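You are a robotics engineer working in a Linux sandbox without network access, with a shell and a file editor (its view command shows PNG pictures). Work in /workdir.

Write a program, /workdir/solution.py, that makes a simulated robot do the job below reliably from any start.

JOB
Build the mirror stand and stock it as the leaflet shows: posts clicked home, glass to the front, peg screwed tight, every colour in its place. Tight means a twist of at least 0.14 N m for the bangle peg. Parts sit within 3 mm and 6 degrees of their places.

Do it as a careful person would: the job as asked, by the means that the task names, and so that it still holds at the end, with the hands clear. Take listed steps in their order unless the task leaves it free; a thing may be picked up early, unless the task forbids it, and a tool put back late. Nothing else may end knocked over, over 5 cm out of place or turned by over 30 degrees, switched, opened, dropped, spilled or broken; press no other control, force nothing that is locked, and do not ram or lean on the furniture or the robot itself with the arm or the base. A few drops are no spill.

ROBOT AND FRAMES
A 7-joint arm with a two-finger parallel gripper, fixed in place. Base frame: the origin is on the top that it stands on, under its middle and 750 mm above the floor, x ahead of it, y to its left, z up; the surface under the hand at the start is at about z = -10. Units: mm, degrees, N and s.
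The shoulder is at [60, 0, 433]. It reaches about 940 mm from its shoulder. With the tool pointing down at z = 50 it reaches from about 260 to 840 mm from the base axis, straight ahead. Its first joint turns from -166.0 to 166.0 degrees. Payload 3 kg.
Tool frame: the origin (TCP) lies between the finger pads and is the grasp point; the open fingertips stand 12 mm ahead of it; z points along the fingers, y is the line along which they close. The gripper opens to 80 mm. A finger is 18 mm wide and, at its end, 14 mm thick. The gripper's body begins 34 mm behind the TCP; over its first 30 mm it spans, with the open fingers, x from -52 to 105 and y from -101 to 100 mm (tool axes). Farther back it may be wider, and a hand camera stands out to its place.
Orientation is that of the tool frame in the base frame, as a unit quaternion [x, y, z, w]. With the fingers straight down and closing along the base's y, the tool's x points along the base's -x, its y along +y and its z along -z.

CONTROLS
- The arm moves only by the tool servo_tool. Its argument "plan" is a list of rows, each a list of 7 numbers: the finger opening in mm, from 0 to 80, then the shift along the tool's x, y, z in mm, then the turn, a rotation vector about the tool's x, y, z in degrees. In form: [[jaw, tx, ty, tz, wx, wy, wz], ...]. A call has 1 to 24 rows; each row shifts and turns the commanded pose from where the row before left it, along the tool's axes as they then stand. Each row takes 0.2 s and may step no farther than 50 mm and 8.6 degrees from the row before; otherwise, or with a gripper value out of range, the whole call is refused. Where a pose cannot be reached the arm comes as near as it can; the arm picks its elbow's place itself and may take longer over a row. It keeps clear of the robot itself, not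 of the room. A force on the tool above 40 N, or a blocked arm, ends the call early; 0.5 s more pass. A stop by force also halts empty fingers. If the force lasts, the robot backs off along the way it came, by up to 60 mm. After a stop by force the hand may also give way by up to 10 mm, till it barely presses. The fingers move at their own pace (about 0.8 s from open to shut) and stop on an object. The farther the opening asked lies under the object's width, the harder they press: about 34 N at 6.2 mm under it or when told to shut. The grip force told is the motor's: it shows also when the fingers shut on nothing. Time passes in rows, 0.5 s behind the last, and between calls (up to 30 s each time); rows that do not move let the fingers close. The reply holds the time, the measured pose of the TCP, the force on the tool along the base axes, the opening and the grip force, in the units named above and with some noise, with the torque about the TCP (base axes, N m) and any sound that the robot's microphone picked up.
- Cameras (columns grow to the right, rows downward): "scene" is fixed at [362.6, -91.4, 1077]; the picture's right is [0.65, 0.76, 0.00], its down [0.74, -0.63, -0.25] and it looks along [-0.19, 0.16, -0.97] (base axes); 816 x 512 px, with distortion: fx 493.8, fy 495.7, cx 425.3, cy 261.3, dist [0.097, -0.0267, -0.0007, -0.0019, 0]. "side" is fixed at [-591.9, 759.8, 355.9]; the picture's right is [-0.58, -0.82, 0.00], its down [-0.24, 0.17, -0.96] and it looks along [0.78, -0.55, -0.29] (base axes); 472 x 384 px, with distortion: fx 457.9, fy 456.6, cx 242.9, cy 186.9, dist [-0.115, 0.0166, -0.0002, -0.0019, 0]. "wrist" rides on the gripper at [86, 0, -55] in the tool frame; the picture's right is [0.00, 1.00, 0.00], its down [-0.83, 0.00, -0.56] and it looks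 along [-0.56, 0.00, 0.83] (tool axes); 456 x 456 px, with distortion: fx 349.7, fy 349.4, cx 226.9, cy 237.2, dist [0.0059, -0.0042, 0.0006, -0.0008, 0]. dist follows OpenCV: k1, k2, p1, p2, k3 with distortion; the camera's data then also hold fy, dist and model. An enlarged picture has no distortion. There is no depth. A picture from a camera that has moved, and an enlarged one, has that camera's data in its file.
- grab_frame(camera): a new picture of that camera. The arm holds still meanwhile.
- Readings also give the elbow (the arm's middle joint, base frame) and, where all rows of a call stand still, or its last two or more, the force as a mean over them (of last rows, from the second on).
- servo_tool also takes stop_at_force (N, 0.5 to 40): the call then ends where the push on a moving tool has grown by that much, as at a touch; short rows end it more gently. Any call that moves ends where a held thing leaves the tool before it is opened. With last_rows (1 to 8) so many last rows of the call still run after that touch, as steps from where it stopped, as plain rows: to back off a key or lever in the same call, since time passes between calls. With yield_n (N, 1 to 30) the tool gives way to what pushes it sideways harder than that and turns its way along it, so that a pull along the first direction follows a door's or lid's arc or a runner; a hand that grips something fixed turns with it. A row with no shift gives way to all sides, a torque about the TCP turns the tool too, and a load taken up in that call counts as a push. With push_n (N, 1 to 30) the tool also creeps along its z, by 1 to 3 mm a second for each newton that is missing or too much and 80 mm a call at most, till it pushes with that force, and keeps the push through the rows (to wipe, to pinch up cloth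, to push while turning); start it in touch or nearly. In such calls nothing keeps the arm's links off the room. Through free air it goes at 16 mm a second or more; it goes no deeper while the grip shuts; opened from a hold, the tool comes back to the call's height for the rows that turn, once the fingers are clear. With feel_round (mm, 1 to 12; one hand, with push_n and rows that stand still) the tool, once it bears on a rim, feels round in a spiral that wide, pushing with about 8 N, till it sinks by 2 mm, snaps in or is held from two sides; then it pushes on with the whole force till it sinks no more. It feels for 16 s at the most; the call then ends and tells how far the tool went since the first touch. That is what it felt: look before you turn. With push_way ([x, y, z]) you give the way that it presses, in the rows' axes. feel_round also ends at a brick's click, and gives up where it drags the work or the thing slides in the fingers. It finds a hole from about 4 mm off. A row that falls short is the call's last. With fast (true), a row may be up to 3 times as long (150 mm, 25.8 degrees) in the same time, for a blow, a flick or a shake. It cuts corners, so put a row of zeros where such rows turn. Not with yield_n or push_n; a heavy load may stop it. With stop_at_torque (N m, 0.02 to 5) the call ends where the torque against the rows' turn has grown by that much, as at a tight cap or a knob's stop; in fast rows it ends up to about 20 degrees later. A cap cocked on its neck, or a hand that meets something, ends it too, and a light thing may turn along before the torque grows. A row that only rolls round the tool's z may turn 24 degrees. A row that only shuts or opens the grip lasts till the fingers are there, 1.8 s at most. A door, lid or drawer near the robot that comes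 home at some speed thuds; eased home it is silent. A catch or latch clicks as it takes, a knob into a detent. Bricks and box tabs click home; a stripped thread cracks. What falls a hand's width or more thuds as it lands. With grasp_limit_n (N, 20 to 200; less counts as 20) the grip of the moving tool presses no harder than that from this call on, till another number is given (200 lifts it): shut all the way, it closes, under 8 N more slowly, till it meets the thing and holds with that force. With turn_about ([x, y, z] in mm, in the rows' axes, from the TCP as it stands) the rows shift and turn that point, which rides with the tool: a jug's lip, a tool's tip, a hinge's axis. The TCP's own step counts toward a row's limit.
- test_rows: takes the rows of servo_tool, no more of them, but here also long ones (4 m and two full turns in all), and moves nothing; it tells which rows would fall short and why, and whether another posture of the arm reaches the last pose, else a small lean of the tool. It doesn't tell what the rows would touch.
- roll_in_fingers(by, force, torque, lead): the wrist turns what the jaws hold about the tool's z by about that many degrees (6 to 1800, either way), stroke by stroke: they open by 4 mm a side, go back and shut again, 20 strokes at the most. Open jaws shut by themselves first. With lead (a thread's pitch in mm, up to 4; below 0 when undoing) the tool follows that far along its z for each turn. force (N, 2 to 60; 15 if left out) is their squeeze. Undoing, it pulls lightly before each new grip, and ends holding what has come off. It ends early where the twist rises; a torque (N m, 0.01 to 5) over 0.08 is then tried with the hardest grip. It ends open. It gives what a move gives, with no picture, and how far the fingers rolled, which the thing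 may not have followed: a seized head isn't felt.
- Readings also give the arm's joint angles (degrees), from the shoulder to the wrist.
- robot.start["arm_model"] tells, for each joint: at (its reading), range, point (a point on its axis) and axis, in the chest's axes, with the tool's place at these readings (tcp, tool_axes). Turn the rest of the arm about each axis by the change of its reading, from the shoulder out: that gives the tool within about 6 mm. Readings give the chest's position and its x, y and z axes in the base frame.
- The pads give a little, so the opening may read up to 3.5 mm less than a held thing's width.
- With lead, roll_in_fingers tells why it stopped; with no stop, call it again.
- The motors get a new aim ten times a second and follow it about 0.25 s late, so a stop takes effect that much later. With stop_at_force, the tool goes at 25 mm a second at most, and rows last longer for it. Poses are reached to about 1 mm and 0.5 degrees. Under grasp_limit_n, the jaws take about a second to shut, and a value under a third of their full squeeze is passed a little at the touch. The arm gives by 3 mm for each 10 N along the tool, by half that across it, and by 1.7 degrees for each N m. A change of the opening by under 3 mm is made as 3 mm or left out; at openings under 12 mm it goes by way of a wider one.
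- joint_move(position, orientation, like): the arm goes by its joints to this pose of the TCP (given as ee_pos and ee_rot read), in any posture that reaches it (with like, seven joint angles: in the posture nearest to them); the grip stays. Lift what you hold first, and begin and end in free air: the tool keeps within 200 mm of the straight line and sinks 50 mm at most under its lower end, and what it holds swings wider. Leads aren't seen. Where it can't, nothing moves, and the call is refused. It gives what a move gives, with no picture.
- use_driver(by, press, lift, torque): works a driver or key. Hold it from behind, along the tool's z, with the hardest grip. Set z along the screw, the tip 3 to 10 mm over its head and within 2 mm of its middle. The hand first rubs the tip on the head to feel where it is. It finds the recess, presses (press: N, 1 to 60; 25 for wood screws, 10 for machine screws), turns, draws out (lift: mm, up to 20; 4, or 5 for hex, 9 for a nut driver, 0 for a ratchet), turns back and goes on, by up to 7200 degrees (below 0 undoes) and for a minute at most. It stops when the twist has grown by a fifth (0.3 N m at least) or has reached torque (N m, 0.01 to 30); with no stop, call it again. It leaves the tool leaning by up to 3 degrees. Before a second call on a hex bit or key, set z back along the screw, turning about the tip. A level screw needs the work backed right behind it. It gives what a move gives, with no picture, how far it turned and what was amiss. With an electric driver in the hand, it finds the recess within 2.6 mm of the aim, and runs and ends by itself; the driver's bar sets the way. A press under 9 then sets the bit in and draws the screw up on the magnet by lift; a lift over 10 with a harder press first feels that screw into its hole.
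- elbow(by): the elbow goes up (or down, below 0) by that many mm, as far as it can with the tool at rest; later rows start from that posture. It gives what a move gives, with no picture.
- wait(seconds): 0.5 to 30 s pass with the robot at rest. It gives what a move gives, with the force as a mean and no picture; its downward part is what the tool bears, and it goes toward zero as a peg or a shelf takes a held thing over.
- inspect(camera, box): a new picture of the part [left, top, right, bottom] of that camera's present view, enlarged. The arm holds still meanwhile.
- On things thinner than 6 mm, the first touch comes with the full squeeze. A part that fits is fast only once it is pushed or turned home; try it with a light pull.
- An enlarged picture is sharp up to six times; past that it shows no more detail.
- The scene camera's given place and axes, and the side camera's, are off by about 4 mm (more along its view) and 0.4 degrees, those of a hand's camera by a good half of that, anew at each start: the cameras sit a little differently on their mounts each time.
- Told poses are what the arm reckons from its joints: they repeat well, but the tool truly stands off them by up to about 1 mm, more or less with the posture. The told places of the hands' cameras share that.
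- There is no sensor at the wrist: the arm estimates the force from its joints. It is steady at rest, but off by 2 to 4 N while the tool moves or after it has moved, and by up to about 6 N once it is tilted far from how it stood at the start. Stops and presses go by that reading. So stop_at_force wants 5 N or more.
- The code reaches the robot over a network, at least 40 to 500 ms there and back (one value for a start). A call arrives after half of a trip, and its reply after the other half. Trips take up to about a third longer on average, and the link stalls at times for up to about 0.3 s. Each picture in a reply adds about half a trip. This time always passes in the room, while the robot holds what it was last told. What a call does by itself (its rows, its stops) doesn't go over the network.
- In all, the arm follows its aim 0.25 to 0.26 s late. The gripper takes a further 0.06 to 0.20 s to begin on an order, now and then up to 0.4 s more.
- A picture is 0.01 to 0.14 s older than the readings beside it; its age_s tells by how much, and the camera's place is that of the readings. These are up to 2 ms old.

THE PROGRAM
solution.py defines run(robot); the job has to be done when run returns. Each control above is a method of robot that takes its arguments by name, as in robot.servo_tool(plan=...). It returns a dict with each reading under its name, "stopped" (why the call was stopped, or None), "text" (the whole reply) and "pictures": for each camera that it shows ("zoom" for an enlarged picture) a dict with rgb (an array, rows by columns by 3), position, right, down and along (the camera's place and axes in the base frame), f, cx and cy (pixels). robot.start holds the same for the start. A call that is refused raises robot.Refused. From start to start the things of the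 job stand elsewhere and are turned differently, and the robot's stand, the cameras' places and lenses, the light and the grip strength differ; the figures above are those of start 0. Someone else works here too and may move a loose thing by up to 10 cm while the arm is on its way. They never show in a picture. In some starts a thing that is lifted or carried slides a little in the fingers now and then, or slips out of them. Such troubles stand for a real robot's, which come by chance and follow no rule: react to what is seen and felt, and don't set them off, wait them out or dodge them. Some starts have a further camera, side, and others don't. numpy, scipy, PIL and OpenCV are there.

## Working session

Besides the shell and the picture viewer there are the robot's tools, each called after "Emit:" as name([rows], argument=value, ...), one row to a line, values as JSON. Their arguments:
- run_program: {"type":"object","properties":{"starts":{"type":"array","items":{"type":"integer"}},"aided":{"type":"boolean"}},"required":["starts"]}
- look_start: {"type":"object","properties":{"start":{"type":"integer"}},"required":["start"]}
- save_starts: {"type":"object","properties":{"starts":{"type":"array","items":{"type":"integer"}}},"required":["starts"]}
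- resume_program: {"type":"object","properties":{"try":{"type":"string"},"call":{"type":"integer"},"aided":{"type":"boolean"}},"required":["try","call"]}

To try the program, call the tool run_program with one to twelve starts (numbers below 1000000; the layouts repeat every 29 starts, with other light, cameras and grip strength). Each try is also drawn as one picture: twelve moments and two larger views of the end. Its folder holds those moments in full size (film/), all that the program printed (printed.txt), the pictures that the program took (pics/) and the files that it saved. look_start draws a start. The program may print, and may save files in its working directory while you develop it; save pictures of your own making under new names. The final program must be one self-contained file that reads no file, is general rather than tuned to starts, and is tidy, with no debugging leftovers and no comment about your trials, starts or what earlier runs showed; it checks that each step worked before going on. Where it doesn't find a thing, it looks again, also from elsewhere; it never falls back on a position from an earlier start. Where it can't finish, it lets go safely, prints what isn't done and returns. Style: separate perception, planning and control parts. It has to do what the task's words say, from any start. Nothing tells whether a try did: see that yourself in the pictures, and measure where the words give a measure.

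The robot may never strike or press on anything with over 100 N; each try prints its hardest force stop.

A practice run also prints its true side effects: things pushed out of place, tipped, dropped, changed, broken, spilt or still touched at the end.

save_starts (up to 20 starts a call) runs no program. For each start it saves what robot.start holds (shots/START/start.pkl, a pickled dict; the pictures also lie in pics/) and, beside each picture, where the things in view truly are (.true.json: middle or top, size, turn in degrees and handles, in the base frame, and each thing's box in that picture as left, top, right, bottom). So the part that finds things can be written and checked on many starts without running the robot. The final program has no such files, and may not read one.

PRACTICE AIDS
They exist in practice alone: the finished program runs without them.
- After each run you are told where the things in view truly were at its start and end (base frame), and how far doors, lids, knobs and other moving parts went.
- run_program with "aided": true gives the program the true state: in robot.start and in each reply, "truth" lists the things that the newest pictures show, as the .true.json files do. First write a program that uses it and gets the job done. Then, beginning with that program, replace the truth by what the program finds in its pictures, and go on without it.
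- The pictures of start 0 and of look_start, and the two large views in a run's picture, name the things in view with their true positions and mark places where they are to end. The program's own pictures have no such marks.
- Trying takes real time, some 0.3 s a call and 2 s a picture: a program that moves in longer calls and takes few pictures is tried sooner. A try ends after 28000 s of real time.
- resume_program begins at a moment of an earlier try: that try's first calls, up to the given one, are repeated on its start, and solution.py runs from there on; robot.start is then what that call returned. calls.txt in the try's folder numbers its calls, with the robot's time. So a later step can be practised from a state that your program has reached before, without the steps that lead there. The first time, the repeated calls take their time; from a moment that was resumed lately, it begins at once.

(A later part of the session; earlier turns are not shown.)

```bash
cd /workdir/dev; cat parts/50_plan.py parts/52_plan2.py
```

```text
# ====================================================================== planning

SHOULDER = np.array([60.0, 0.0, 433.0])
ARM_LINKS = ((0, 0, 0), (0, -90, 0), (0, 90, 316), (82.5, 90, 0), (-82.5, -90, 384), (0, 90, 0), (88, 90, 0))
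JOINT_SIGN = np.array([1, 1, 1, -1, 1, -1, 1.0])
JOINT_ZERO = np.array([0, 0, 0, 0, 0, 180, 0.0])
JOINT_RANGE = np.array([(-164, 164), (-99, 99), (-164, 164), (6, 174), (-164, 164), (-33, 179), (-209, 119.0)])
STRAIGHT_ELBOW = 27.0
ARM_BALLS = np.array([  # link, place on it, radius
    (1, 0, -150, 0, 62), (1, 0, 0, 70, 60), (0, 0, -70, 0, 60), (2, 0, 0, -80, 60), (2, 82, 55, 0, 56),
    (3, 0, 0, 55, 56), (3, -82, 80, 0, 58), (4, 0, 0, -220, 58), (4, 0, 50, -170, 45), (4, 0, 85, -110, 35),
    (4, 0, 90, -55, 38), (4, 0, 82, 0, 50), (4, 0, 35, 0, 50), (4, 0, -8, 0, 52), (5, 45, 0, 0, 48),
    (5, 88, 40, 0, 50), (5, 88, -15, 0, 50)], float)
FOREARM = slice(7, None)


def arm_frames(q):
    """The frames of the seven links and of the tool, for rows of joint angles."""
    angle = np.radians(np.atleast_2d(q) * JOINT_SIGN + JOINT_ZERO)
    T, frames = pose(*SHOULDER), []
    spin = np.tile(np.eye(4), (len(angle), 1, 1))
    for (a, alpha, d), c, s in zip(ARM_LINKS, np.cos(angle).T, np.sin(angle).T):
        spin[:, 0, 0], spin[:, 0, 1], spin[:, 1, 0], spin[:, 1, 1], spin[:, 2, 3] = c, -s, s, c, d
        T = T @ (pose(a) @ turn(x=alpha)) @ spin
        frames.append(T)
    return np.stack(frames + [T @ pose(0, 0, 207, 180)], 1)


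def solve_joints(targets, seeds, steps=14):
    """Joint angles near the seeds that reach the tool poses; NaN where none are found."""
    q = np.array(np.broadcast_to(seeds, (len(targets), 7)), float)
    lost = np.isnan(q).any(1)
    q[lost] = JOINT_RANGE.mean(1)
    low, high = JOINT_RANGE[:, 0] + 0.5, JOINT_RANGE[:, 1] - 0.5
    low[3] = STRAIGHT_ELBOW + 8
    free = np.ones_like(q)
    for _ in range(steps):
        F = arm_frames(q)
        twist_left = Rotation.from_matrix(targets[:, :3, :3] @ F[:, 7, :3, :3].transpose(0, 2, 1)).as_rotvec()
        error = np.hstack([targets[:, :3, 3] - F[:, 7, :3, 3], 250 * twist_left])
        if norm(error).max() < 0.1:
            break
        axes = F[:, :7, :3, 2] * JOINT_SIGN[:, None]
        Jt = np.concatenate([np.cross(axes, F[:, 7:, :3, 3] - F[:, :7, :3, 3]), 250 * axes], 2)
        W = Jt * free[..., None]
        dq = np.degrees(W @ np.linalg.solve(Jt.transpose(0, 2, 1) @ W + 60 * np.eye(6), error[..., None]))[..., 0]
        wanted = q + dq / np.maximum(abs(dq).max(1, keepdims=True) / 25, 1)
        q = np.clip(wanted, low, high)
        free = np.where(q == wanted, 1.0, 0.01)
    q[lost | (norm(error) > 0.5)] = np.nan
    return q


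def all_postures(targets):
    """Postures for each tool pose, found by putting the wrist at many places round the tool's axis."""
    z = targets[:, None, :3, 2]
    back = SHOULDER - targets[:, None, :3, 3] + 207 * z
    outward = -unit(back - z * (back * z).sum(2, keepdims=True))
    angle = np.radians(np.tile(np.arange(-120, 121, 5.0), 2))[:, None]
    x6 = outward * np.cos(angle) + np.cross(z, outward) * np.sin(angle)
    R6 = np.stack(np.broadcast_arrays(x6, -z, np.cross(z, x6)), 3)
    vx, vy, vz = np.moveaxis(((back + 88 * x6)[:, :, None] @ R6)[:, :, 0], 2, 0)  # the shoulder, from the wrist
    x7 = (-targets[:, None, None, :3, 0] @ R6)[:, :, 0]
    upper, fore = np.hypot(316, 82.5), np.hypot(384, 82.5)
    with np.errstate(invalid="ignore"):
        bend = np.arccos((vx ** 2 + vy ** 2 + vz ** 2 - upper ** 2 - fore ** 2) / (2 * upper * fore))
        q4 = -bend - np.arctan2(82.5, 316) - np.arctan2(82.5, 384)
        along = -384 - 316 * np.cos(q4) + 82.5 * np.sin(q4)
        q6 = np.arctan2(vx, vy) + np.repeat((1, -1), len(angle) // 2) * np.arccos(along / np.hypot(vx, vy))
    q5 = np.arctan2(vz, vx * np.cos(q6) - vy * np.sin(q6))
    wrist = Rotation.from_euler("YZY", np.nan_to_num(np.stack([-q4, q5, -q6], 2)).reshape(-1, 3)).as_matrix()
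    R3 = R6 @ (wrist @ turn(x=90)[:3, :3]).transpose(0, 2, 1).reshape(R6.shape)
    q = np.concatenate([np.stack([np.arctan2(s * R3[..., 1, 2], s * R3[..., 0, 2]),
                                  s * np.arccos(np.clip(R3[..., 2, 2], -1, 1)),
                                  np.arctan2(s * R3[..., 2, 1], -s * R3[..., 2, 0]),
                                  q4, q5, q6, np.arctan2(x7[..., 2], x7[..., 0])], 2) for s in (1, -1)], 1)
    middle = JOINT_RANGE.mean(1)
    return middle + wrap((np.degrees(q) - JOINT_ZERO) * JOINT_SIGN - middle)


def posture_cost(q):
    """Grows as joints near their ends, the arm stretches or the elbow swings out."""
    room = np.minimum(q - JOINT_RANGE[:, 0], JOINT_RANGE[:, 1] - q)
    cost = (ramp(room, np.array([25, 20, 25, 8, 25, 20, 30]), 0) ** 2).sum(-1) * 2.5
    cost += 3 * ramp(q[..., 3] - STRAIGHT_ELBOW, 40, 5) ** 2 + (q[..., 2] / 90) ** 2 + (q[..., 4] / 150) ** 2
    return np.where((room > (3, 3, 3, 0.4, 3, 3, 5)).all(-1), cost, np.inf)


def arm_clearance(q, obstacles):
    """The least gap of the arm's links to the obstacles; gaps within the robot, which it minds itself, count fourfold."""
    q = np.atleast_2d(q)
    F = arm_frames(np.nan_to_num(q))
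    links = F[:, ARM_BALLS[:, 0].astype(int)]
    balls = (links[..., :3, :3] @ ARM_BALLS[:, 1:4, None])[..., 0] + links[..., :3, 3]

    def gap(boxes, which):
        return (boxes.distance(balls[:, which].reshape(-1, 3)).reshape(len(q), -1) - ARM_BALLS[which, 4]).min(1)

    folded = norm(balls[:, :3, None] - balls[:, None, FOREARM]) - ARM_BALLS[:3, 4:] - ARM_BALLS[FOREARM, 4] - 18
    own = np.min([gap(STAND, slice(None)), gap(TRUNK, FOREARM), folded.min((1, 2)),
                  box_clearance(PALM, F[:, 7], STAND + TRUNK, 15.0)], 0)
    least = np.minimum(4 * own, gap(obstacles, FOREARM))
    return np.where(np.isnan(q).any(1), -1.0, least)


def postures(targets, obstacles, least_gap=6.0):
    """The best posture for each tool pose, and its cost (infinite where there is none)."""
    options = all_postures(np.asarray(targets).reshape(-1, 4, 4))
    plain = posture_cost(options)
    order = plain.argsort(1)
    rows = np.arange(len(options))
    best, cost = np.full((len(rows), 7), np.nan), np.full(len(rows), np.inf)
    for rank in (0, 1, 2, 3, 5, 7, 10, 14, 19):
        k = np.flatnonzero(plain[rows, order[:, rank]] + 0.1 < cost)
        if not len(k):
            break
        q = options[k, order[k, rank]]
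        gap = arm_clearance(q, obstacles)
        trial = np.where(gap > least_gap, plain[k, order[k, rank]] + 2 * ramp(gap, 45, least_gap) ** 2, np.inf)
        better = trial < cost[k]
        best[k[better]], cost[k[better]] = q[better], trial[better]
    return best, cost


HOVER = 18.0  # height over a seat's entry at which a part is clear of it
BACK = 60.0  # the hand comes and goes this far in a straight line


class Station:
    """A grasp on a part at some place: the tool's pose, posture and opening, and where the empty hand is clear."""

    def __init__(self, grasp, tool, height, opening, way, q, cost):
        self.grasp, self.tool, self.height, self.opening, self.q, self.cost = grasp, tool, height, opening, q, cost
        self.clear = shifted(tool, way * BACK)


def slid(poses, by):
    poses = np.array(poses)
    poses[..., :3, 3] += by
    return poses


def swept_clearance(moving, poses, by, fixed, enough=3.0):
    stops = np.concatenate([slid(poses, by * t) for t in (0.12, 0.3, 0.52, 0.76, 1)])
    return box_clearance(moving, stops, fixed, enough).reshape(5, -1).min(0)


def finger_room(tools, width, seat, taking, own, others, fixtures):
    """For each tool pose the best height over the seat and finger opening, with a cost."""
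    best = np.tile([np.inf, 0, 0], (len(tools), 1))
    spares = (9, 6, 4, 2.8) if taking else (5, 2.8)
    openings = [min(80, max(14, width + 2 * spare)) for spare in spares]
    fit = [box_clearance(finger_boxes(opening), tools, own, 2.0) > 0.2 for opening in openings]
    for height in np.unique(np.append(np.arange(0, seat.sink, 2.0), seat.sink)):
        at = slid(tools, UP * height)
        palm = np.zeros(len(at))
        hopeful = best[:, 0] > height / 12 + 0.15
        palm[hopeful] = box_clearance(PALM, at[hopeful], others, 12.0)
        for spare, opening, fits in zip(spares, openings, fit):
            cost = 1.5 * ramp(palm, 12, 2) ** 2 + height / 12 + (6 / spare ** 2 if taking else 0.3 / spare)
            k = np.flatnonzero((palm > 2) & fits & (cost < best[:, 0]))
            fingers = finger_boxes(opening, width)
            gap, fixed = (box_clearance(fingers, at[k], boxes, 5.0) for boxes in (others, fixtures))
            cost = cost[k] + 0.8 * ramp(gap, 4, 0.5) ** 2 + ramp(fixed - gap, 0, 3)
            better = (gap > 0.5) & (cost < best[k, 0])
            best[k[better]] = np.column_stack([cost[better], np.tile((height, opening), (better.sum(), 1))])
    return best.T


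def free_ways(tools, hand, own, others):
    """For each tool pose a direction in which the hand gets clear; NaN where there is none."""
    ways = np.full((len(tools), 3), np.nan)
    for up in (0, 1, 100, -0.3):
        k = np.flatnonzero(np.isnan(ways[:, 0]))
        way = unit(up * UP - tools[k, :3, 2])
        free = ((swept_clearance(hand, tools[k], way * BACK, others) > 0.5)
                & (swept_clearance(hand, tools[k], way * BACK, own) > -0.5))
        ways[k[free]] = way[free]
    return ways


def stations(world, part, seat, options, taking):
    """The grasps with which a part can be taken from a seat, or let go there."""
    obstacles = world.obstacles(part)
    others = (obstacles + STAND).within(seat.T[:3, 3], 400)
    own = part.kind.shape.boxes.at(seat.T)
    found = []
    for width in {g.width for g in options}:
        group = np.array([g for g in options if g.width == width])
        tools = np.array([seat.T @ g.T for g in group])
        k = (tools[:, 2, 2] < 0.15) & (abs(tools[:, 2, 1]) < 0.4)
        group, tools = group[k], tools[k]
        costs, heights, openings = finger_room(tools, width, seat, taking, own, others, world.fixtures() + STAND)
        for opening in np.unique(openings[np.isfinite(costs)]):
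            k = np.flatnonzero(np.isfinite(costs) & (openings == opening))
            at, rise = slid(tools[k], UP * heights[k, None]), UP * (seat.entry + HOVER - heights[k, None])
            ways = free_ways(at, PALM + finger_boxes(opening), own, others)
            free = ~np.isnan(ways[:, 0]) & (swept_clearance(PALM + finger_boxes(width), at, rise, others) > 0.5)
            if free.any():
                k, at, rise, ways = k[free], at[free], rise[free], ways[free]
                q, extra = postures_through(at, (ways * BACK, rise), obstacles)
                extra += costs[k] + 3 * abs(at[:, 2, 1]) + [g.cost / 2 + world.mistrust(T) for g, T in zip(group[k], at)]
                found += [Station(*row) for row in zip(group[k], at, heights[k], openings[k], ways, q, extra)
                          if np.isfinite(row[-1])]
    return found


def postures_through(tools, shifts, obstacles):
    """Postures at the tool poses from which the arm can also go by each of the shifts, and their costs."""
    ends = [tools] + [slid(tools, by) for by in shifts]
    best, cost = np.full((len(tools), 7), np.nan), np.full(len(tools), np.inf)
    k = np.arange(len(tools))
    for first in ends:
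        seed, least = postures(first[k], obstacles)
        k, seed, least = k[np.isfinite(least)], seed[np.isfinite(least)], least[np.isfinite(least)]
        if len(k):
            qs = [solve_joints(end[k], seed) for end in ends]
            trial = np.max([least] + [np.where(arm_clearance(q, obstacles) > 5, posture_cost(q), np.inf) for q in qs], 0)
            better = trial < cost[k]
            best[k[better]], cost[k[better]] = qs[0][better], trial[better]
            k = k[trial > least + 1]
        if not len(k):
            break
    return best, cost


def cheapest_pair(takes, gives):
    cheapest = {s.grasp.family: s for s in sorted(gives, key=lambda s: -s.cost)}
    pairs = [(a.cost + cheapest[a.grasp.family].cost, a, cheapest[a.grasp.family])
             for a in takes if a.grasp.family in cheapest]
    return min(pairs, key=lambda pair: pair[0], default=(np.inf, None, None))


def related(kind, found):
    families = {s.grasp.family for s in found}
    return [g for g in kind.grasps if g.family in families]


def present_seat(world, part, T):
    """The seat that a part at T has to be lifted out of."""
    return Seat(T, world.depth_in_seat(part, T) or part.kind.stand * (T[2, 2] > 0.9))


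def free_places(world, part, attitudes, near):
    """Seats on the table, tray or board where a part has room, handiest first."""
    places = [world.parts_tray @ pose(x, y) for x in (-70, 0, 70) for y in (-48, 0, 48)]
    places += [world.board @ pose(x, y, -BOARD_THICKNESS) for x in range(-550, 551, 100) for y in (-125, -215, -305)]
    places += [world.board @ pose(x, y) for x, y in ((-50, 12), (10, 12), (135, 20), (-140, 48), (0, 30))]
    places = np.array([T @ A for T in places for A in attitudes])
    room = box_clearance(part.kind.shape.boxes, slid(places, 12 * UP), world.obstacles(part) + STAND)
    level = box_clearance(part.kind.shape.boxes.grown(1.0), slid(places, 3.5 * UP), world.fixtures())
    places = sorted(places[(room > 9) & (level > 0) & world.over_table(places[:, :3, 3])],
                    key=lambda T: abs(norm(T[:2, 3] - SHOULDER[:2]) - 430) + 0.3 * apart(T, near)[0])
    return [Seat(T, 0.0, 1.0) for T in places]


def resting_places(world, part, near):
    """Seats where a part can be stood upright in order to take it anew."""
    if part.name in BRUSH_STANDS:
        seats = [Seat(world.stock_tray @ pose(*xy), BRUSH_STAND_HEIGHT, 14.0) for xy in BRUSH_STANDS.values()]
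        taken = [p.T[:3, 3] for p in world.parts.values() if p is not part and p.T is not None]
        return [seat for seat in seats if norm(np.array(taken) - seat.T[:3, 3]).min() > 15]
    if part.kind.stand:
        return []
    return free_places(world, part, [pose(yaw=a) for a in ((0,) if part.kind.round else (0, 45, 90, 135))], near)[:12]


DETOUR = 5.0  # the cost of setting a part down on its way


def plan_transfer(world, part, T, seat, gives):
    """How to take a part at T, and where to let go: at its seat, or first upright at a resting place."""
    kind = part.kind
    takes = stations(world, part, present_seat(world, part, T), kind.grasps, True)
    best = (*cheapest_pair(takes, gives), seat)
    if takes and gives:
        least = DETOUR + min(s.cost for s in takes) + min(s.cost for s in gives)
        for rest in resting_places(world, part, T) if best[0] > least + 1.5 else ():
            cost, take, give = cheapest_pair(takes, stations(world, part, rest, related(kind, takes), False))
            if cost + DETOUR < best[0]:
                cost += DETOUR + cheapest_pair(stations(world, part, rest, related(kind, gives), True), gives)[0]
                best = min(best, (cost, take, give, rest), key=lambda plan: plan[0])
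            if best[0] < least + 2.5:
                break
    return best, takes


def roll_range(tool, q, obstacles):
    """How far the hand is free to roll back and forth about its axis."""
    hand, limits = PALM + finger_boxes(56), []
    for angles in np.outer((-1, 1), np.arange(0, 121, 5.0)):
        free = box_clearance(hand, [tool @ pose(yaw=a) for a in angles], obstacles + STAND, 8.0) > 6
        free &= (q[6] + angles > JOINT_RANGE[6, 0] + 5) & (q[6] + angles < JOINT_RANGE[6, 1] - 5)
        limits.append(angles[max(np.cumprod(free).sum() - 1, 0)])
    return limits


def giving_stations(world, part, seat, options):
    """The stations at a seat; at a thread the hand has to stand along it and have room for its strokes."""
    if not seat.threaded:
        return stations(world, part, seat, options, False)
    found = stations(world, part, seat, [g for g in options if g.lean < 3 and norm(g.T[:2, 3]) < 3], False)
    obstacles = world.obstacles(part).within(seat.T[:3, 3], 300)
    for station in found:
        station.cost += 100 / max(np.ptp(roll_range(station.tool, station.q, obstacles)), 1)
    return found


def plan_release(world, part, grasp, seat):
    """The best station at which a part can be let go as it is held, or None."""
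    options = [Grasp(pose(yaw=a) @ grasp.T, grasp.width) for a in part.kind.turns]
    return min(giving_stations(world, part, seat, options), key=lambda station: station.cost, default=None)


def plan_move(world, part, seat):
    """The next move that brings a part toward its seat: (cost, station to take, station to give, seat)."""
    gives = giving_stations(world, part, seat, part.kind.grasps)
    best, takes = plan_transfer(world, part, part.T, seat, gives)
    if takes and gives and best[0] > 3 * DETOUR and part.T[2, 2] < 0.5:
        lying = shifted(part.T, -part.middle)
        lying = raised(lying, -part.kind.shape.edges.at(lying).points[:, 2].min())
        for rest in free_places(world, part, [pose(yaw=a) @ lying for a in range(0, 360, 60)], part.T)[:18]:
            cost, take, give = cheapest_pair(takes, stations(world, part, rest, related(part.kind, takes), False))
            if cost + DETOUR < best[0]:
                cost += DETOUR + plan_transfer(world, part, rest.T, seat, gives)[0][0]
                if cost < best[0]:
                    return cost, take, give, rest
    return best


ROOMY = 18.0  # the gap kept on the way from place to place
ABOVE_LOOSE_THINGS = 140.0  # and the height over the table


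def joint_line(a, b, step=3.0):
    return np.linspace(a, b, 2 + int(abs(b - a).max() / step))


def exits(q, gaps):
    """Paths that lead from a posture up into free air, each with a cost; the plainest ones come first."""
    tool = arm_frames(q)[0, 7]
    out = unit((tool[:3, 3] - SHOULDER) * (1, 1, 0))
    side, back = np.cross(UP, out), -tool[:3, 2]
    least = min(4.0, gaps(q)[0] - 0.7)
    lengths = np.append([7, 14], np.arange(25.0, 330, 20))
    ways = [UP, UP + back, UP + 0.4 * out, UP - out, UP + side, UP - side, back, UP + out, UP - 3 * out,
            UP + 3 * side, UP - 3 * side, UP + 3 * out]
    for n, (lean, way) in enumerate(itertools.product((0, 0.15, -0.15), ways)):
        tools = np.array([turn(*side * lean * d) @ tool for d in lengths])
        tools[:, :3, 3] = tool[:3, 3] + unit(way) * lengths[:, None]
        path = np.vstack([q, solve_joints(tools, q)])
        gap = gaps(path)
        reached = np.cumprod((gap > least) & (abs(np.diff(path, axis=0, prepend=q[None])).max(1) < 30))
        found = [(lengths[k - 1] + 10 * n, path[:k + 1]) for k in (4, 6, 8, 11, 14, 18) if reached[k] and gap[k] > ROOMY]
        if n == 0 and gap[0] > ROOMY:
            found.insert(0, (0.0, path[:1]))
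        for cost, path in found[::-2]:
            heading = yaw_of(shifted(arm_frames(path[-1])[0, 7], -SHOULDER), 3)
            high = np.array([np.clip(heading, -150, 110), -12, 0, 128, 0, 64, path[-1, 6]])
            onward = joint_line(path[-1], high)
            if gaps(onward).min() > ROOMY:
                found.append((cost + 400, np.vstack([path, onward])))
        yield found


def wander(ups, downs, gaps):
    """Lets two sets of paths grow toward random postures till two of them join; None if they do not."""
    random, sides = np.random.default_rng(0), (ups, downs)
    ends = np.array([ups[0][0], downs[0][0]])
    least = min(10, gaps(ups[-1][-1])[0] - 0.7, gaps(downs[-1][-1])[0] - 0.7)

    def grow(paths, toward):
        path = min(paths, key=lambda path: norm(path[-1] - toward))
        line = joint_line(path[-1], toward, 1.5)
        free = np.cumprod(gaps(line) > least).sum()
        paths.append(np.vstack([path, line if free == len(line) else line[:2 * free // 3]]))
        return free == len(line)

    for n in range(300):
        between = random.uniform(*np.sort(ends, 0)) - (0, 25, 0, 15, 0, -20, 0)
        grow(sides[n % 2], np.clip(between + random.normal(0, 25, 7), *(JOINT_RANGE + (8, -8)).T))
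        if grow(sides[1 - n % 2], sides[n % 2][-1][-1]):
            return np.vstack([ups[-1], downs[-1][::-1]])
    return None


def plan_path(world, start, goal, load):
    """Joint angles from one posture to another that keep the arm and its load clear of everything."""
    obstacles = world.obstacles()
    corners = load.corners()

    def gaps(path):
        tools = arm_frames(np.nan_to_num(path))[:, 7]
        return np.minimum(box_clearance(load, tools, obstacles + STAND + TRUNK), arm_clearance(path, obstacles))

    def passable(path):
        tools = arm_frames(path)[:, 7]
        if norm(apply(tools[0], corners) - apply(tools[-1], corners)).max() < 40 and len(path) < 8:
            gap = gaps(path)
            return gap.min() > min(10, gap[0] - 1, gap[-1] - 1)
        lowest = (tools[:, 2, :3] @ corners.T + tools[:, 2, 3:]).min()
        return lowest > world.table + ABOVE_LOOSE_THINGS and gaps(path[::4]).min() > ROOMY and gaps(path).min() > ROOMY

    if passable(joint_line(start, goal)):
        return joint_line(start, goal)
    ups, downs = [], []
    for new_ups, new_downs in zip(exits(start, gaps), exits(goal, gaps)):
        pairs = [*itertools.product(new_ups, downs + new_downs), *itertools.product(ups, new_downs)]
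        for (_, up), (_, down) in sorted(pairs, key=lambda pair: pair[0][0] + pair[1][0]):
            across = joint_line(up[-1], down[-1])
            if passable(across):
                return np.vstack([up, across, down[::-1]])
        ups, downs = ups + new_ups, downs + new_downs
    return wander([path for _, path in ups] or [start[None]], [path for _, path in downs] or [goal[None]], gaps)


def comes_through(world, q, tools, planned):
    """Whether the arm, led by its tool alone, stays clear and ends in a posture about as good as the planned one."""
    path = [q]
    for tool in tools:
        path.append(solve_joints(tool[None], path[-1])[0])
    gaps = arm_clearance(np.array(path), world.obstacles())
    return gaps.min() > min(3, gaps[0] - 1) and posture_cost(path[-1]) < posture_cost(planned) + 1.2


def legs(world, path, load):
    """Splits a path into short swings by the joints and stretches where it is too tight for those."""
    tools = arm_frames(path)[:, 7]
    roomy = box_clearance(load, tools, world.obstacles() + STAND + TRUNK) > ROOMY

    def swings(a, b):
        share = np.append(0, np.cumsum(norm(np.diff(path[a:b + 1], axis=0))))[:, None]
        straight = arm_frames(path[a] + share / max(share[-1, 0], 1e-9) * (path[b] - path[a]))[:, 7]
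        stray = abs((straight - tools[a:b + 1]) * (100, 100, 100, 1)).max()
        return roomy[a:b + 1].all() and stray < 6 and abs(path[b] - path[a]).max() < 42

    a = 0
    while a < len(path) - 1:
        b, swing = a + 1, swings(a, a + 1)
        while b < len(path) - 1 and (swings(a, b + 1) if swing else not swings(b, b + 1)):
            b += 1
        yield path[a:b + 1], swing
        a = b


def plan_view(world, now, points, distance, earlier=(), slant=20.0, load=Boxes(), ignore=()):
    """A posture from which the wrist camera sees the points, unlike the earlier camera poses."""
    target = points.mean(0)
    obstacles = world.obstacles()
    options = [(tilt, d, pose(*target, yaw) @ DOWN @ turn(y=34 - tilt) @ CAMERA @ pose(z=-d))
               for yaw in range(0, 360, 20) for tilt in (-15, 0, 15, 30, 42) for d in distance * np.array([1, 1.3])]
    cameras = np.array([C for _, _, C in options])
    cameras[:, :3, 3] = target - cameras[:, :3, 2] * np.array([d for _, d, _ in options])[:, None]
    tools = cameras @ inv(CAMERA)
    q, cost = postures(tools, obstacles, 25.0)
    cost[box_clearance(PALM + finger_boxes(80) + load, tools, obstacles + STAND, 40.0) < 35] = np.inf
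    cost += [abs(tilt - slant) / 25 + 3 * (d / distance - 1) for tilt, d, _ in options]
    blinds = world.obstacles(*ignore).grown(-1.0) + STAND + TRUNK
    for k in np.flatnonzero(np.isfinite(cost)):
        cost[k] += 5 * blinds.hide(points, cameras[k, :3, 3]).mean() + abs(q[k] - now).max() / 150 + world.mistrust(tools[k])
        cost[k] += sum(3 * ramp(norm(rotvec(inv(C) @ cameras[k])), 80, 0)
                       + 2 * ramp(angle_between(C[:3, 2], cameras[k, :3, 2]), 30, 0) for C in earlier)
    return q[cost.argmin()] if np.isfinite(cost.min()) else None
```

```bash
cd /workdir/dev; cat parts/60_control.py parts/62_eyes.py parts/64_hand.py
```

```text
# ======================================================================= control


class Setback(Exception):
    """A step did not work out; the job may try it again."""


class Moved(Setback):
    """A thing is not where the plan has it."""


class Arm:
    """The robot's controls in terms of poses, with its latest readings."""

    def __init__(self, robot):
        self.robot, self.reading = robot, robot.start
        self.lenses = robot.start["pictures"]
        self.jaw = 80.0
        self.calibration, self.cast = Calibration(), None
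        self.sounds = ""
        self.aim = self.told  # the commanded pose, from which the rows go on

    def call(self, control, **arguments):
        try:
            reply = getattr(self.robot, control)(**arguments)
        except self.robot.Refused as refusal:
            raise Setback(f"{control} was refused: {refusal}") from refusal
        if "ee_pos" in reply:
            self.reading = reply
        self.sounds += str(reply.get("heard", ""))
        return reply

    @property
    def told(self):
        T = pose(*self.reading["ee_pos"])
        T[:3, :3] = Rotation.from_quat(self.reading["ee_rot"]).as_matrix()
        return T

    @property
    def tool(self):
        return self.calibration.correction(self.joints) @ self.told

    @property
    def joints(self):
        return np.array(self.reading["joint angles"], float)

    @property
    def width(self):
        return self.reading["grip_width"]

    @property
    def force(self):
        return np.array(self.reading.get("mean force", self.reading["force"]), float)

    def rows(self, poses):
        steps = [inv(a) @ b for a, b in zip(poses, poses[1:])]
        return [[float(v) for v in (self.jaw, *S[:3, 3], *rotvec(S))] for S in steps]

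    def reaches(self, poses):
        """Whether the tool can be led through the poses from the present posture."""
        some = np.array(poses)[np.linspace(0, len(poses) - 1, min(len(poses), 24)).astype(int)]
        some = inv(self.calibration.correction(self.joints)) @ some
        reply = self.call("test_rows", plan=self.rows([self.aim, *some]))
        return "row" not in str(reply.get("would fall short", ""))

    def move(self, *poses, step=40.0, settle=0, **options):
        """Moves the tool in straight lines, after some rows at rest; tells whether something stopped it."""
        points = [self.aim] * (1 + settle)
        for goal in inv(self.calibration.correction(self.joints)) @ np.array(poses):
            n = 1 + int(max(np.divide(apart(points[-1], goal), (step, 8.0))))
            points += [blend(points[-1], goal, k / n) for k in range(1, n + 1)]
        for k in range(0, len(points) - 1, 24):
            part = points[k:k + 25]
            stopped = self.call("servo_tool", plan=self.rows(part), **options)["stopped"]
            self.aim = part[-1]
            if stopped:
                passed = [blend(a, b, t) for a, b in zip(part, part[1:]) for t in np.linspace(0, 1, 200 // len(part))]
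                self.aim = min(passed, key=lambda T: np.hypot(*apart(T, self.told)))
            if "measured" in str(stopped) or max(np.divide(apart(self.aim, self.told), (5.0, 1.5))) > 1:
                log('offset', self.told[:3, 3] - self.aim[:3, 3], rotvec(inv(self.aim) @ self.told))
                self.aim = self.told
            self.aim = shifted(self.aim, (self.told - self.aim)[:3, 3] / 2)  # half of a miss is taken to be lasting
            if stopped:
                return True
        return False

    def nudge(self, by, **options):
        return self.move(shifted(self.calibration.correction(self.joints) @ self.aim, by), **options)

    def set_jaw(self, opening, **options):
        self.jaw = float(opening)
        self.call("servo_tool", plan=[[self.jaw, 0, 0, 0, 0, 0, 0]] * 3, **options)

    def take_posture(self, q):
        """Goes to a posture by the joints; tells whether the robot agreed to."""
        T = arm_frames(q)[0, 7]
        try:
            reply = self.call("joint_move", position=T[:3, 3].tolist(),
                              orientation=Rotation.from_matrix(T[:3, :3]).as_quat().tolist(), like=q.tolist())
        except Setback:
            return False
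        self.aim = self.told
        if reply["stopped"]:
            raise Setback("the arm was stopped on its way")
        return True

    def follow(self, path):
        """Leads the tool along a joint path."""
        tools = arm_frames(path + self.calibration.bias)[:, 7]
        marks = [0]
        for k in range(1, len(path) - 1):
            if max(np.divide(apart(tools[marks[-1]], tools[k + 1]), (44, 8))) > 1:
                marks.append(k)
        if self.move(*tools[marks[1:] + [-1]], step=48.0):
            raise Setback("the arm was stopped on its way")

    def look(self, points, margin=8.0):
        """An enlarged wrist picture of some points and a margin round them."""
        lens = self.lenses["wrist"]
        size = lens["rgb"].shape[0]
        p = apply(inv(self.tool @ self.calibration.camera), points)
        depth = np.maximum(p[:, 2:], 20)
        uv, pad = (lens["cx"], lens["cy"]) + lens["f"] * p[:, :2] / depth, lens["f"] * margin / depth
        low, high = np.clip((uv - pad).min(0), 0, size), np.clip((uv + pad).max(0), 0, size)
        side = int(np.clip((high - low).max(), size / 5, size))
        left, top = (int(v) for v in np.clip((low + high - side) / 2, 0, size - side))
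        reply = self.call("inspect", camera="wrist", box=[left, top, left + side, top + side])
        view = View(reply["pictures"]["zoom"], self.joints, self.cast)
        self.calibration.place(view)
        view.blinds = finger_boxes(self.width).grown(0.5).at(view.tool) + STAND + TRUNK
        return view

    def overview(self, camera):
        """A camera's whole view."""
        height, width = self.lenses[camera]["rgb"].shape[:2]
        return View(self.call("inspect", camera=camera, box=[0, 0, width, height])["pictures"]["zoom"])


class Scout:
    """Moves the arm about in free air and keeps the world up to date with what the cameras show."""

    def __init__(self, arm, world):
        self.arm, self.world = arm, world
        self.load = Boxes()  # what the hand holds, in the tool's frame
        self.target = None  # where the tool was last sent

    def travel(self, q, onward=()):
        """Brings the tool to where a posture has it, with the arm so that it can go on to the further poses."""
        arm, world = self.arm, self.world
        hand = PALM + finger_boxes(max(arm.jaw, arm.width)) + self.load
        ends = [arm_frames(q)[0, 7], *onward]
        self.target, planned = ends[-1], solve_joints(ends[-1][None], q)[0]
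        for by_joints in (False, True):
            path = plan_path(world, arm.joints, q, hand)
            if path is None:
                keep('nopath', world=world, a=arm.joints, b=q, load=hand)
                raise Setback("there is no free way for the arm")
            tools = [*arm_frames(path[::2])[:, 7], *ends]
            if by_joints:
                for leg, swing in legs(world, path, hand):
                    if not (swing and arm.take_posture(leg[-1])):
                        arm.follow(leg)
            elif comes_through(world, arm.joints, tools, planned) and arm.reaches(tools):
                arm.follow(path)
                if comes_through(world, arm.joints, ends, planned):
                    return
        log('by joints', q, arm.joints)
        if apart(arm.told, ends[0])[0] > 8 or (onward and not arm.reaches(onward)):
            raise Setback("the arm does not reach there")

    def look_round(self, points, distance, count, margin, slant=25.0, ignore=()):
        """Pictures of some points from several sides."""
        views = []
        for _ in range(count):
            q = plan_view(self.world, self.arm.joints, points, distance, [v.T for v in views], slant, self.load, ignore)
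            if q is not None:
                self.travel(q)
                if self.arm.jaw < 80 and not len(self.load.T):
                    self.arm.set_jaw(80)
                views.append(self.arm.look(points, margin))
                views[-1].blinds += self.load.at(views[-1].tool)
        if not views:
            raise Setback("there is no place to look from")
        return views

    def find_layout(self):
        """Finds the board and the trays roughly, with the arm held high at one heading after another."""
        arm, world = self.arm, self.world
        arm.move(raised(arm.tool, max(0.0, 400 - arm.tool[2, 3])))
        table = TableMap()
        side = np.sign(arm.tool[1, 3]) or 1
        for heading in (85, 30, -30, -85, 0):
            arm.take_posture(np.array([side * heading, -20, 0, 120, 0, 102, 0.0]))
            for camera in ("scene", "wrist"):
                table.add(arm.overview(camera))
            poses, shown = table.layout()
            log('layout', shown)
            if shown > 0.7:
                break
        if shown < 0.4:
            raise Setback("the board and the trays are not to be seen")
        world.board, world.parts_tray, world.stock_tray = poses
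        world.room = world.board.copy()

    def measure_board(self):
        """Finds the board exactly, and calibrates the arm and its camera on it."""
        arm, world = self.arm, self.world
        points = apply(world.board, [(x, y, 0) for x in (-170, 0, 170) for y in (-75, 0, 75)])
        for distance in (300, 360):
            views = self.look_round(points, distance, 6, 25)
            fingers = [arm.look(apply(arm.tool, [(0, side * 45, 2)]), 24) for side in (-1, 1)]
            for view in fingers:
                view.blinds = Boxes()
            keep('calibration', views=views, fingers=fingers, board=world.board)
            calibration, world.board = calibrate(views, fingers, world.board)
            if calibration is not None:
                break
        else:
            raise Setback("the board does not show clearly")
        arm.calibration, arm.cast = calibration, np.median([view.white[1:] for view in views], 0)
        for view in views:
            calibration.place(view)
        log('board', world.board[:3, 3], yaw_of(world.board))
        world.room = world.board.copy()
        for tray in (world.parts_tray, world.stock_tray):
            tray[2, 3] = world.table + TRAY_FLOOR
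        return views

    def look_over(self, centre, count=3):
        """Wide pictures of the table round a point."""
        points = disc_grid(160, 110) + (*centre[:2], self.world.table + 36)
        return self.look_round(points, 400, count, 150, 20)

    def measure_tray(self, rough, shape):
        views = []
        for _ in range(2):
            views += self.look_over(rough[:3, 3])
            score, tray = locate_tray(views, shape, rough)
            log('tray', score)
            if score > LIKELY:
                return tray, views
        raise Setback("a tray does not show clearly")

    def measure_leaflet(self, views):
        """Finds the leaflet; as long as it is not found, all the room where it may stand is avoided."""
        world = self.world
        points = apply(world.board @ LEAFLET_PLACE, [(x, -40, z) for x in (0, 125, 250) for z in (40, 120)])
        for _ in range(2):
            views += self.look_round(points, 400, 1, 200, 45)
            score, leaflet = locate_leaflet(views, world)
            log('leaflet', score)
            if score > SURE:
                world.leaflet = leaflet
                return

    def survey(self):
        """Finds the board, the leaflet, the trays and the parts that show plainly."""
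        world = self.world
        self.find_layout()
        views = self.measure_board()
        self.measure_leaflet(views)
        world.stock_tray, stock_views = self.measure_tray(world.stock_tray, STOCK_TRAY)
        world.parts_tray, parts_views = self.measure_tray(world.parts_tray, PARTS_TRAY)
        views += stock_views + parts_views
        keep('survey', views=views, world=world)
        for part in world.parts.values():
            part.last_place = (world.parts_tray if part.kind in (POST, MIRROR, RAIL, PEG) else world.stock_tray)[:3, 3]
            self.spot(part, views, part.last_place, SURE)
        return True

    def spot(self, part, views, centre, least, radius=330):
        """Takes a part's pose from the views if it shows well enough; gives the best sighting anyway."""
        score, T = locate(views, self.world, part, centre, radius)
        log('spot', part.name, score, None if T is None else np.array([apply(T, part.kind.middle), T[:3, 2]]).ravel())
        if score > least:
            part.T = T
        return score, T

    def review(self, views):
        """Brings the trays and the loose parts that some views show up to date."""
        world = self.world
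        for tray, shape in ((world.parts_tray, PARTS_TRAY), (world.stock_tray, STOCK_TRAY)):
            score, T = locate_tray(views, shape, tray, 110)
            if score > SURE and apart(T, tray)[0] > 3:
                log('tray moved', score, *apart(T, tray))
                tray[:] = T
        for part in world.parts.values():
            if part.T is not None and not part.placed:
                part.last_place, part.T = part.middle, relocate(views, world, part)

    def find_lost(self):
        """Searches for every part whose place is not known: round where it was last, then all over the table."""
        world = self.world
        stops = apply(world.board, [(0, 0, 0), (330, 60, 0), (500, -150, 0), (0, -220, 0), (-500, -150, 0), (-330, 60, 0)])
        while lost := [part for part in world.parts.values() if part.T is None]:
            part = lost[0]
            for centre in [part.last_place] + sorted(stops, key=lambda stop: norm(stop - part.last_place)):
                views = self.look_over(centre)
                keep('search', views=views, world=world, name=part.name)
                self.review(views)
                score, T = self.spot(part, views, centre, SURE)
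                if part.T is None and score > 0.22:
                    views += self.look_round(part.kind.shape.boxes.at(T).corners(), 260, 2, 45)
                    self.spot(part, views, apply(T, part.kind.middle), LIKELY, 100)
                for other in lost[1:]:
                    if other.T is None:
                        self.spot(other, views, centre, SURE)
                if part.T is not None:
                    break
            else:
                raise Setback(f"the {part.name} is not to be found")

    def track_board(self, part):
        """Brings the board's pose up to date by a look at a part's seat, from elsewhere if it does not show."""
        world, boxes = self.world, part.kind.shape.boxes
        points = apply(world.seat(part).T, boxes.corners() * (1, 1, 0))
        view = self.arm.look(points, 70)
        blinds = world.loose_on_board() + (Boxes() if part.T is None else boxes.at(part.T))
        board, score = fit_board([view], world, (blinds + self.load.at(view.tool)).grown(1.0), points.mean(0))
        log('board', score, board[:3, 3] - world.board[:3, 3], yaw_of(inv(world.board) @ board))
        keep('seat', view=view, T=board, T0=world.board, blinds=blinds, shape=world.assembly())
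        if score > 0.45:
            world.move_board(board)
        else:
            self.find_board()

    def find_board(self):
        """Brings the board's pose up to date by wide views, even if it has slid far."""
        world = self.world
        views = self.look_round(BOARD.boxes.at(world.board).corners(), 340, 3, 110)
        board, score = fit_board(views, world, world.loose_on_board().grown(1.0), world.board[:3, 3], 120, 36)
        log('board again', score, board[:3, 3] - world.board[:3, 3], yaw_of(inv(world.board) @ board))
        if score > 0.4:
            world.move_board(board)

    def check(self, part, seat=None):
        """Looks at a part from where the hand is and takes its pose from that; tells whether it is there."""
        view = self.arm.look(part.kind.shape.boxes.at(part.T).corners())
        T = fit_closely(view, part, self.world.obstacles(part).grown(-0.5), seat)
        if T is None:
            part.missed_at.append(part.middle)
            part.lose()
        part.T = T
        return T is not None

    def inspect_work(self):
        """Looks at the board from several sides; a part that is not in its place any more counts as lost."""
        world = self.world
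        placed = [part for part in world.parts.values() if part.placed]
        views = self.look_round(np.array([part.middle for part in placed]), 340, 3, 70, 35, placed)
        board, score = fit_board(views, world, world.loose_on_board().grown(1.0), world.board[:3, 3])
        if score > 0.4:
            world.move_board(board)
        keep('final', views=views, world=world)
        for part in placed:
            if part.kind not in (POST, MIRROR, RAIL, PEG, RACK, HOLDER) and relocate(views, world, part, 0.3) is None:
                part.lose()
        return True


TIGHT, SCREW_TWIST = 0.14, 0.33  # N m
PUSH, SCREW_GRIP = 12.0, 26.0  # N
RING = np.array([pose(yaw=a)[:3, 0] for a in (0, 180, 60, 240, 120, 300)])
PROBES = (np.vstack([(0, 0, 0), 1.3 * RING]),  # level offsets at which a seat is tried; x runs along the pads
          np.vstack([(0, 0, 0), 2.6 * RING[:2], 4.4 * RING[:2], 2.6 * RING[2:], 6.2 * RING[:2]]))


class Fitter:
    """Takes parts and fits them into their seats."""

    def __init__(self, arm, world, scout):
        self.arm, self.world, self.scout = arm, world, scout
        self.part = self.grasp = None  # the part in the hand and how it is held
        self.origin = None  # the seat that it was taken from

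    def hold(self, part, grasp):
        self.part, self.grasp = part, grasp
        self.scout.load = Boxes() if part is None else part.kind.shape.boxes.at(inv(grasp.T))

    def travel_to(self, tool, station):
        self.scout.target = station.tool
        q = solve_joints(tool[None], station.q)[0]
        if np.isnan(q).any():
            raise Setback("the arm does not reach there")
        self.scout.travel(q, [blend(tool, station.tool, t) for t in (0.33, 0.67, 1)])

    def has_dropped(self):
        """Whether the part has left the fingers; it then counts as lost below the hand."""
        if self.part is None or self.arm.width > min(self.grasp.width - 3, 6):
            return False
        print(f"The {self.part.name} has slipped out of the hand.")
        self.part.last_place = self.arm.tool[:3, 3]
        self.hold(None, None)
        return True

    def check_grip(self):
        if self.has_dropped():
            raise Moved("the hand is empty")

    def pick(self, part, take):
        arm = self.arm
        self.travel_to(take.clear, take)
        arm.set_jaw(take.opening)
        planned = part.T
        if not self.scout.check(part):
            raise Moved(f"the {part.name} is not where it was")
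        goal = part.kind.aligned(part.T, planned) @ take.grasp.T
        if max(np.divide(apart(goal, take.tool), (3, 4))) > 1:
            raise Moved(f"the {part.name} has shifted")
        arm.move(shifted(goal, take.clear[:3, 3] - take.tool[:3, 3]))
        arm.move(blend(goal, arm.tool, 0.3), step=5, stop_at_force=9)
        blocked = arm.move(goal, step=3, stop_at_force=9) and apart(arm.tool, goal)[0] > 2
        log('at grasp', blocked, (inv(goal) @ arm.tool)[:3, 3], rotvec(inv(goal) @ arm.tool))
        if not blocked:
            arm.set_jaw(0)
            log('grip', arm.width, take.grasp.width, arm.reading['grip_force'], arm.force)
        if blocked or not -4.5 < arm.width - take.grasp.width < 3:
            arm.set_jaw(take.opening)
            arm.move(take.clear, step=12)
            part.lose()
            raise Setback(f"the fingers did not get hold of the {part.name}")
        miss = inv(goal) @ arm.tool  # the closing fingers put right what is missed across them
        self.hold(part, Grasp(take.grasp.T @ twist([miss[0, 3], 0, miss[2, 3], 0, rotvec(miss)[1], 0]), take.grasp.width))
        self.origin, part.T, part.taken = present_seat(self.world, part, part.T), None, True
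        arm.nudge((self.origin.entry + HOVER) * UP, step=10)
        self.check_grip()

    def look_at_held(self):
        kind, held = self.part.kind, inv(self.grasp.T)
        view = self.arm.look(kind.shape.boxes.at(self.arm.tool @ held).corners(), 14)
        held, score = fit_in_hand(view, kind, held)
        log('held', score, (held @ self.grasp.T)[:3, 3], rotvec(held @ self.grasp.T))
        keep('held', view=view, name=self.part.name, T=held, T0=inv(self.grasp.T))
        if score > 0.3:
            self.hold(self.part, Grasp(inv(held), self.grasp.width))

    def bring(self, give, seat):
        """Carries the held part over a seat and looks at both; gives the station and the tool's goal as they then are."""
        world, part = self.world, self.part
        for _ in range(4):
            self.travel_to(raised(give.tool, seat.entry + HOVER - give.height), give)
            self.check_grip()
            if seat.final:
                self.scout.track_board(part)
                seat = world.seat(part)
            self.look_at_held()
            goal = part.kind.aligned(seat.T, give.tool @ inv(self.grasp.T)) @ self.grasp.T
            if max(np.divide(apart(raised(goal, seat.entry + HOVER), self.arm.tool), (4, 2.5))) < 1:
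                return give, goal
            give = plan_release(world, part, self.grasp, seat)
            if give is None:
                break
        raise Setback(f"the {part.name} cannot be put there as it is held")

    def sink(self, goal, height, step):
        """Pushes down toward a height over the goal for as long as the part gives; tells how high it ends."""
        before, above = np.inf, (self.arm.tool - goal)[2, 3]
        while above > height + 1 and above < before - 0.5:
            self.check_grip()
            stopped = self.arm.nudge((height - above) * UP, step=step, stop_at_force=PUSH)
            before, above = above, (self.arm.tool - goal)[2, 3]
            log('sink', stopped, self.arm.tool[:3, 3] - goal[:3, 3], self.arm.force)
        return above

    def insert(self, goal, seat, height, offsets):
        """Brings the held part into its seat, trying round the aim where it lands on the rim; tells whether it went in."""
        arm, foot = self.arm, inv(self.grasp.T)[:3, 3]
        for offset in apply(pose(yaw=yaw_of(goal, 1) - 90), offsets):
            arm.move(raised(goal, seat.entry + 8) @ pose(yaw=-0.8 * np.sign(yaw_of(inv(goal) @ arm.tool))))
            arm.move(raised(goal, seat.entry + 6))
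            lean = (goal - arm.tool)[:3, :3] @ foot * (1, 1, 0)
            arm.move(shifted(goal, offset + lean + (seat.entry + 3) * UP))
            log('above', arm.tool[:3, 3] - goal[:3, 3] - lean, rotvec(arm.tool @ inv(goal)), arm.force)
            inside = max(height, seat.entry - 7)
            if self.sink(goal, inside, 1.3) < max(inside + 1.5, seat.entry - 4):
                self.sink(goal, max(height, min(inside, 3)), 2.5)
                return True
        arm.move(raised(goal, seat.entry + HOVER))
        return False

    def press(self, force):
        self.arm.nudge(-UP * (7 + 0.35 * force), step=0.8, stop_at_force=max(5.0, force - max(0, self.arm.force[2] - 2)))

    def put(self, give, seat):
        arm, part = self.arm, self.part
        for offsets in PROBES:
            give, goal = self.bring(give, seat)
            arm.sounds = ""
            if self.insert(goal, seat, give.height, offsets):
                break
        else:
            raise Setback(f"the {part.name} does not go into its place")
        if not give.height:
            self.press(seat.press)
            if part.kind is POST and seat.final and not arm.sounds:
                self.press(seat.press + 6)
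            log('pressed', arm.tool[:3, 3] - goal[:3, 3], arm.force, arm.sounds)
        self.check_grip()
        fast = self.screw() if seat.threaded else part.kind is not POST or bool(arm.sounds)
        arm.set_jaw(give.opening, grasp_limit_n=200)
        part.T = goal @ inv(self.grasp.T)
        self.hold(None, None)
        arm.nudge(give.clear[:3, 3] - give.tool[:3, 3], step=12)
        if seat.final:
            self.confirm(part, fast)
        else:
            self.scout.check(part)

    def confirm(self, part, fast):
        """Looks whether a part sits in its place; it is done if it has also been made fast."""
        self.scout.track_board(part)
        seat = self.world.seat(part)
        part.T = seat.T
        if not self.scout.check(part, None if part.kind is BANGLE else seat):
            raise Setback(f"the {part.name} is not in its place")
        off, angle = part.kind.misfit(part.T, seat.T)
        part.placed = fast and (seat.threaded or (off < (2.3 if part.kind is BANGLE else 3) and angle < 4))
        log('placed', part.name, part.placed, off, angle)
        if part.placed:
            part.T = seat.T

    def stand_on(self, station):
        """Brings the fingertips down on a top."""
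        self.travel_to(station.clear, station)
        self.arm.set_jaw(station.opening)
        self.arm.move(raised(station.tool, 5), step=4, stop_at_force=PUSH)
        self.arm.nudge(-12 * UP, step=1, stop_at_force=7)

    def press_home(self, part):
        """Presses on a part that has entered its seat; it is done if its top is then where it belongs."""
        arm, seat, top = self.arm, self.world.seat(part), (0, 0, part.kind.height)
        station = plan_press(self.world, apply(part.T, [top]))
        if station is not None:
            self.stand_on(station)
            home = raised(station.tool, (seat.T - part.T)[2, 3])
            self.sink(home, 1, 1.0)
            self.press(seat.press)
            log('pressed home', (arm.tool - home)[2, 3])
            if abs(arm.tool - home)[2, 3] < 2.4:
                part.T, part.placed = seat.T, True
            arm.move(station.clear, step=12)

    def screw_home(self, part):
        """Takes hold of the peg where it stands on its stud and screws it tight."""
        arm, seat = self.arm, self.world.seat(part)
        station = min(giving_stations(self.world, part, seat, part.kind.grasps), key=lambda s: s.cost, default=None)
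        if station is not None:
            self.travel_to(station.clear, station)
            arm.set_jaw(56)
            arm.move(raised(station.tool, 2), step=4, stop_at_force=PUSH)
            arm.set_jaw(0)
            fast = self.screw()
            arm.set_jaw(56, grasp_limit_n=200)
            arm.nudge(UP * BACK, step=12)
            self.confirm(part, fast)

    def slide(self, slide):
        """Slides a thing along under the fingertips and looks where it is then; gives the shift that it made."""
        arm, station, before = self.arm, slide.station, slide.T[:3, 3].copy()
        self.stand_on(station)
        arm.nudge(slide.by, step=3, push_n=16 if station.opening else 7, settle=5)
        log('slid', (arm.tool - station.tool)[:3, 3], slide.by, arm.force)
        self.world.slide(slide.T, (arm.tool - station.tool)[:3, 3] * (1, 1, 0))
        arm.nudge(8 * UP)
        arm.nudge(station.clear[:3, 3] - station.tool[:3, 3], step=12)
        if slide.T is self.world.board:
            self.scout.find_board()
        else:
            self.scout.review(self.scout.look_over(slide.T[:3, 3]))
        return slide.T[:3, 3] - before

    def set_down(self):
        """Gets the hand empty: the part goes back to where it was, or to another free place."""
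        world, part = self.world, self.part
        for seat in [self.origin] + resting_places(world, part, self.origin.T):
            give = plan_release(world, part, self.grasp, seat)
            try:
                if give is not None:
                    self.put(give, seat)
            except Setback as setback:
                print("Setback:", setback)
            if self.part is None:
                return
        self.arm.nudge(UP * (world.table - self.arm.tool[2, 3]), step=3, stop_at_force=8)
        self.arm.set_jaw(min(80, self.arm.width + 12), grasp_limit_n=200)
        self.hold(None, None)
        self.arm.nudge(UP * BACK, step=12)

    def screw(self):
        """Turns the peg stroke by stroke; tells whether the twist, as it falls away when the fingers open, got enough."""
        arm = self.arm
        start, turned = arm.tool, 0.0
        low, high = roll_range(start, arm.joints, self.world.obstacles())
        log('range', low, high)
        while turned < 360 * (STUD_TURNS + 3) and high > low:
            begin = yaw_of(inv(start) @ arm.tool)
            end = start @ pose(z=STUD_PITCH * min((turned + high - begin) / 360, STUD_TURNS), yaw=high)
            if arm.move(end, stop_at_torque=SCREW_TWIST, grasp_limit_n=SCREW_GRIP):
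                arm.move(arm.tool @ pose(yaw=1.5))
            turned += yaw_of(inv(start) @ arm.tool) - begin
            twisting = arm.reading["torque"][2]
            arm.set_jaw(52)
            log('stroke', turned, twisting, twisting - arm.reading["torque"][2], arm.tool[:3, 3] - start[:3, 3])
            if twisting - arm.reading["torque"][2] > 1.5 * TIGHT:
                return True
            arm.move(end @ pose(yaw=low - high))
            arm.set_jaw(0)
        return False
```

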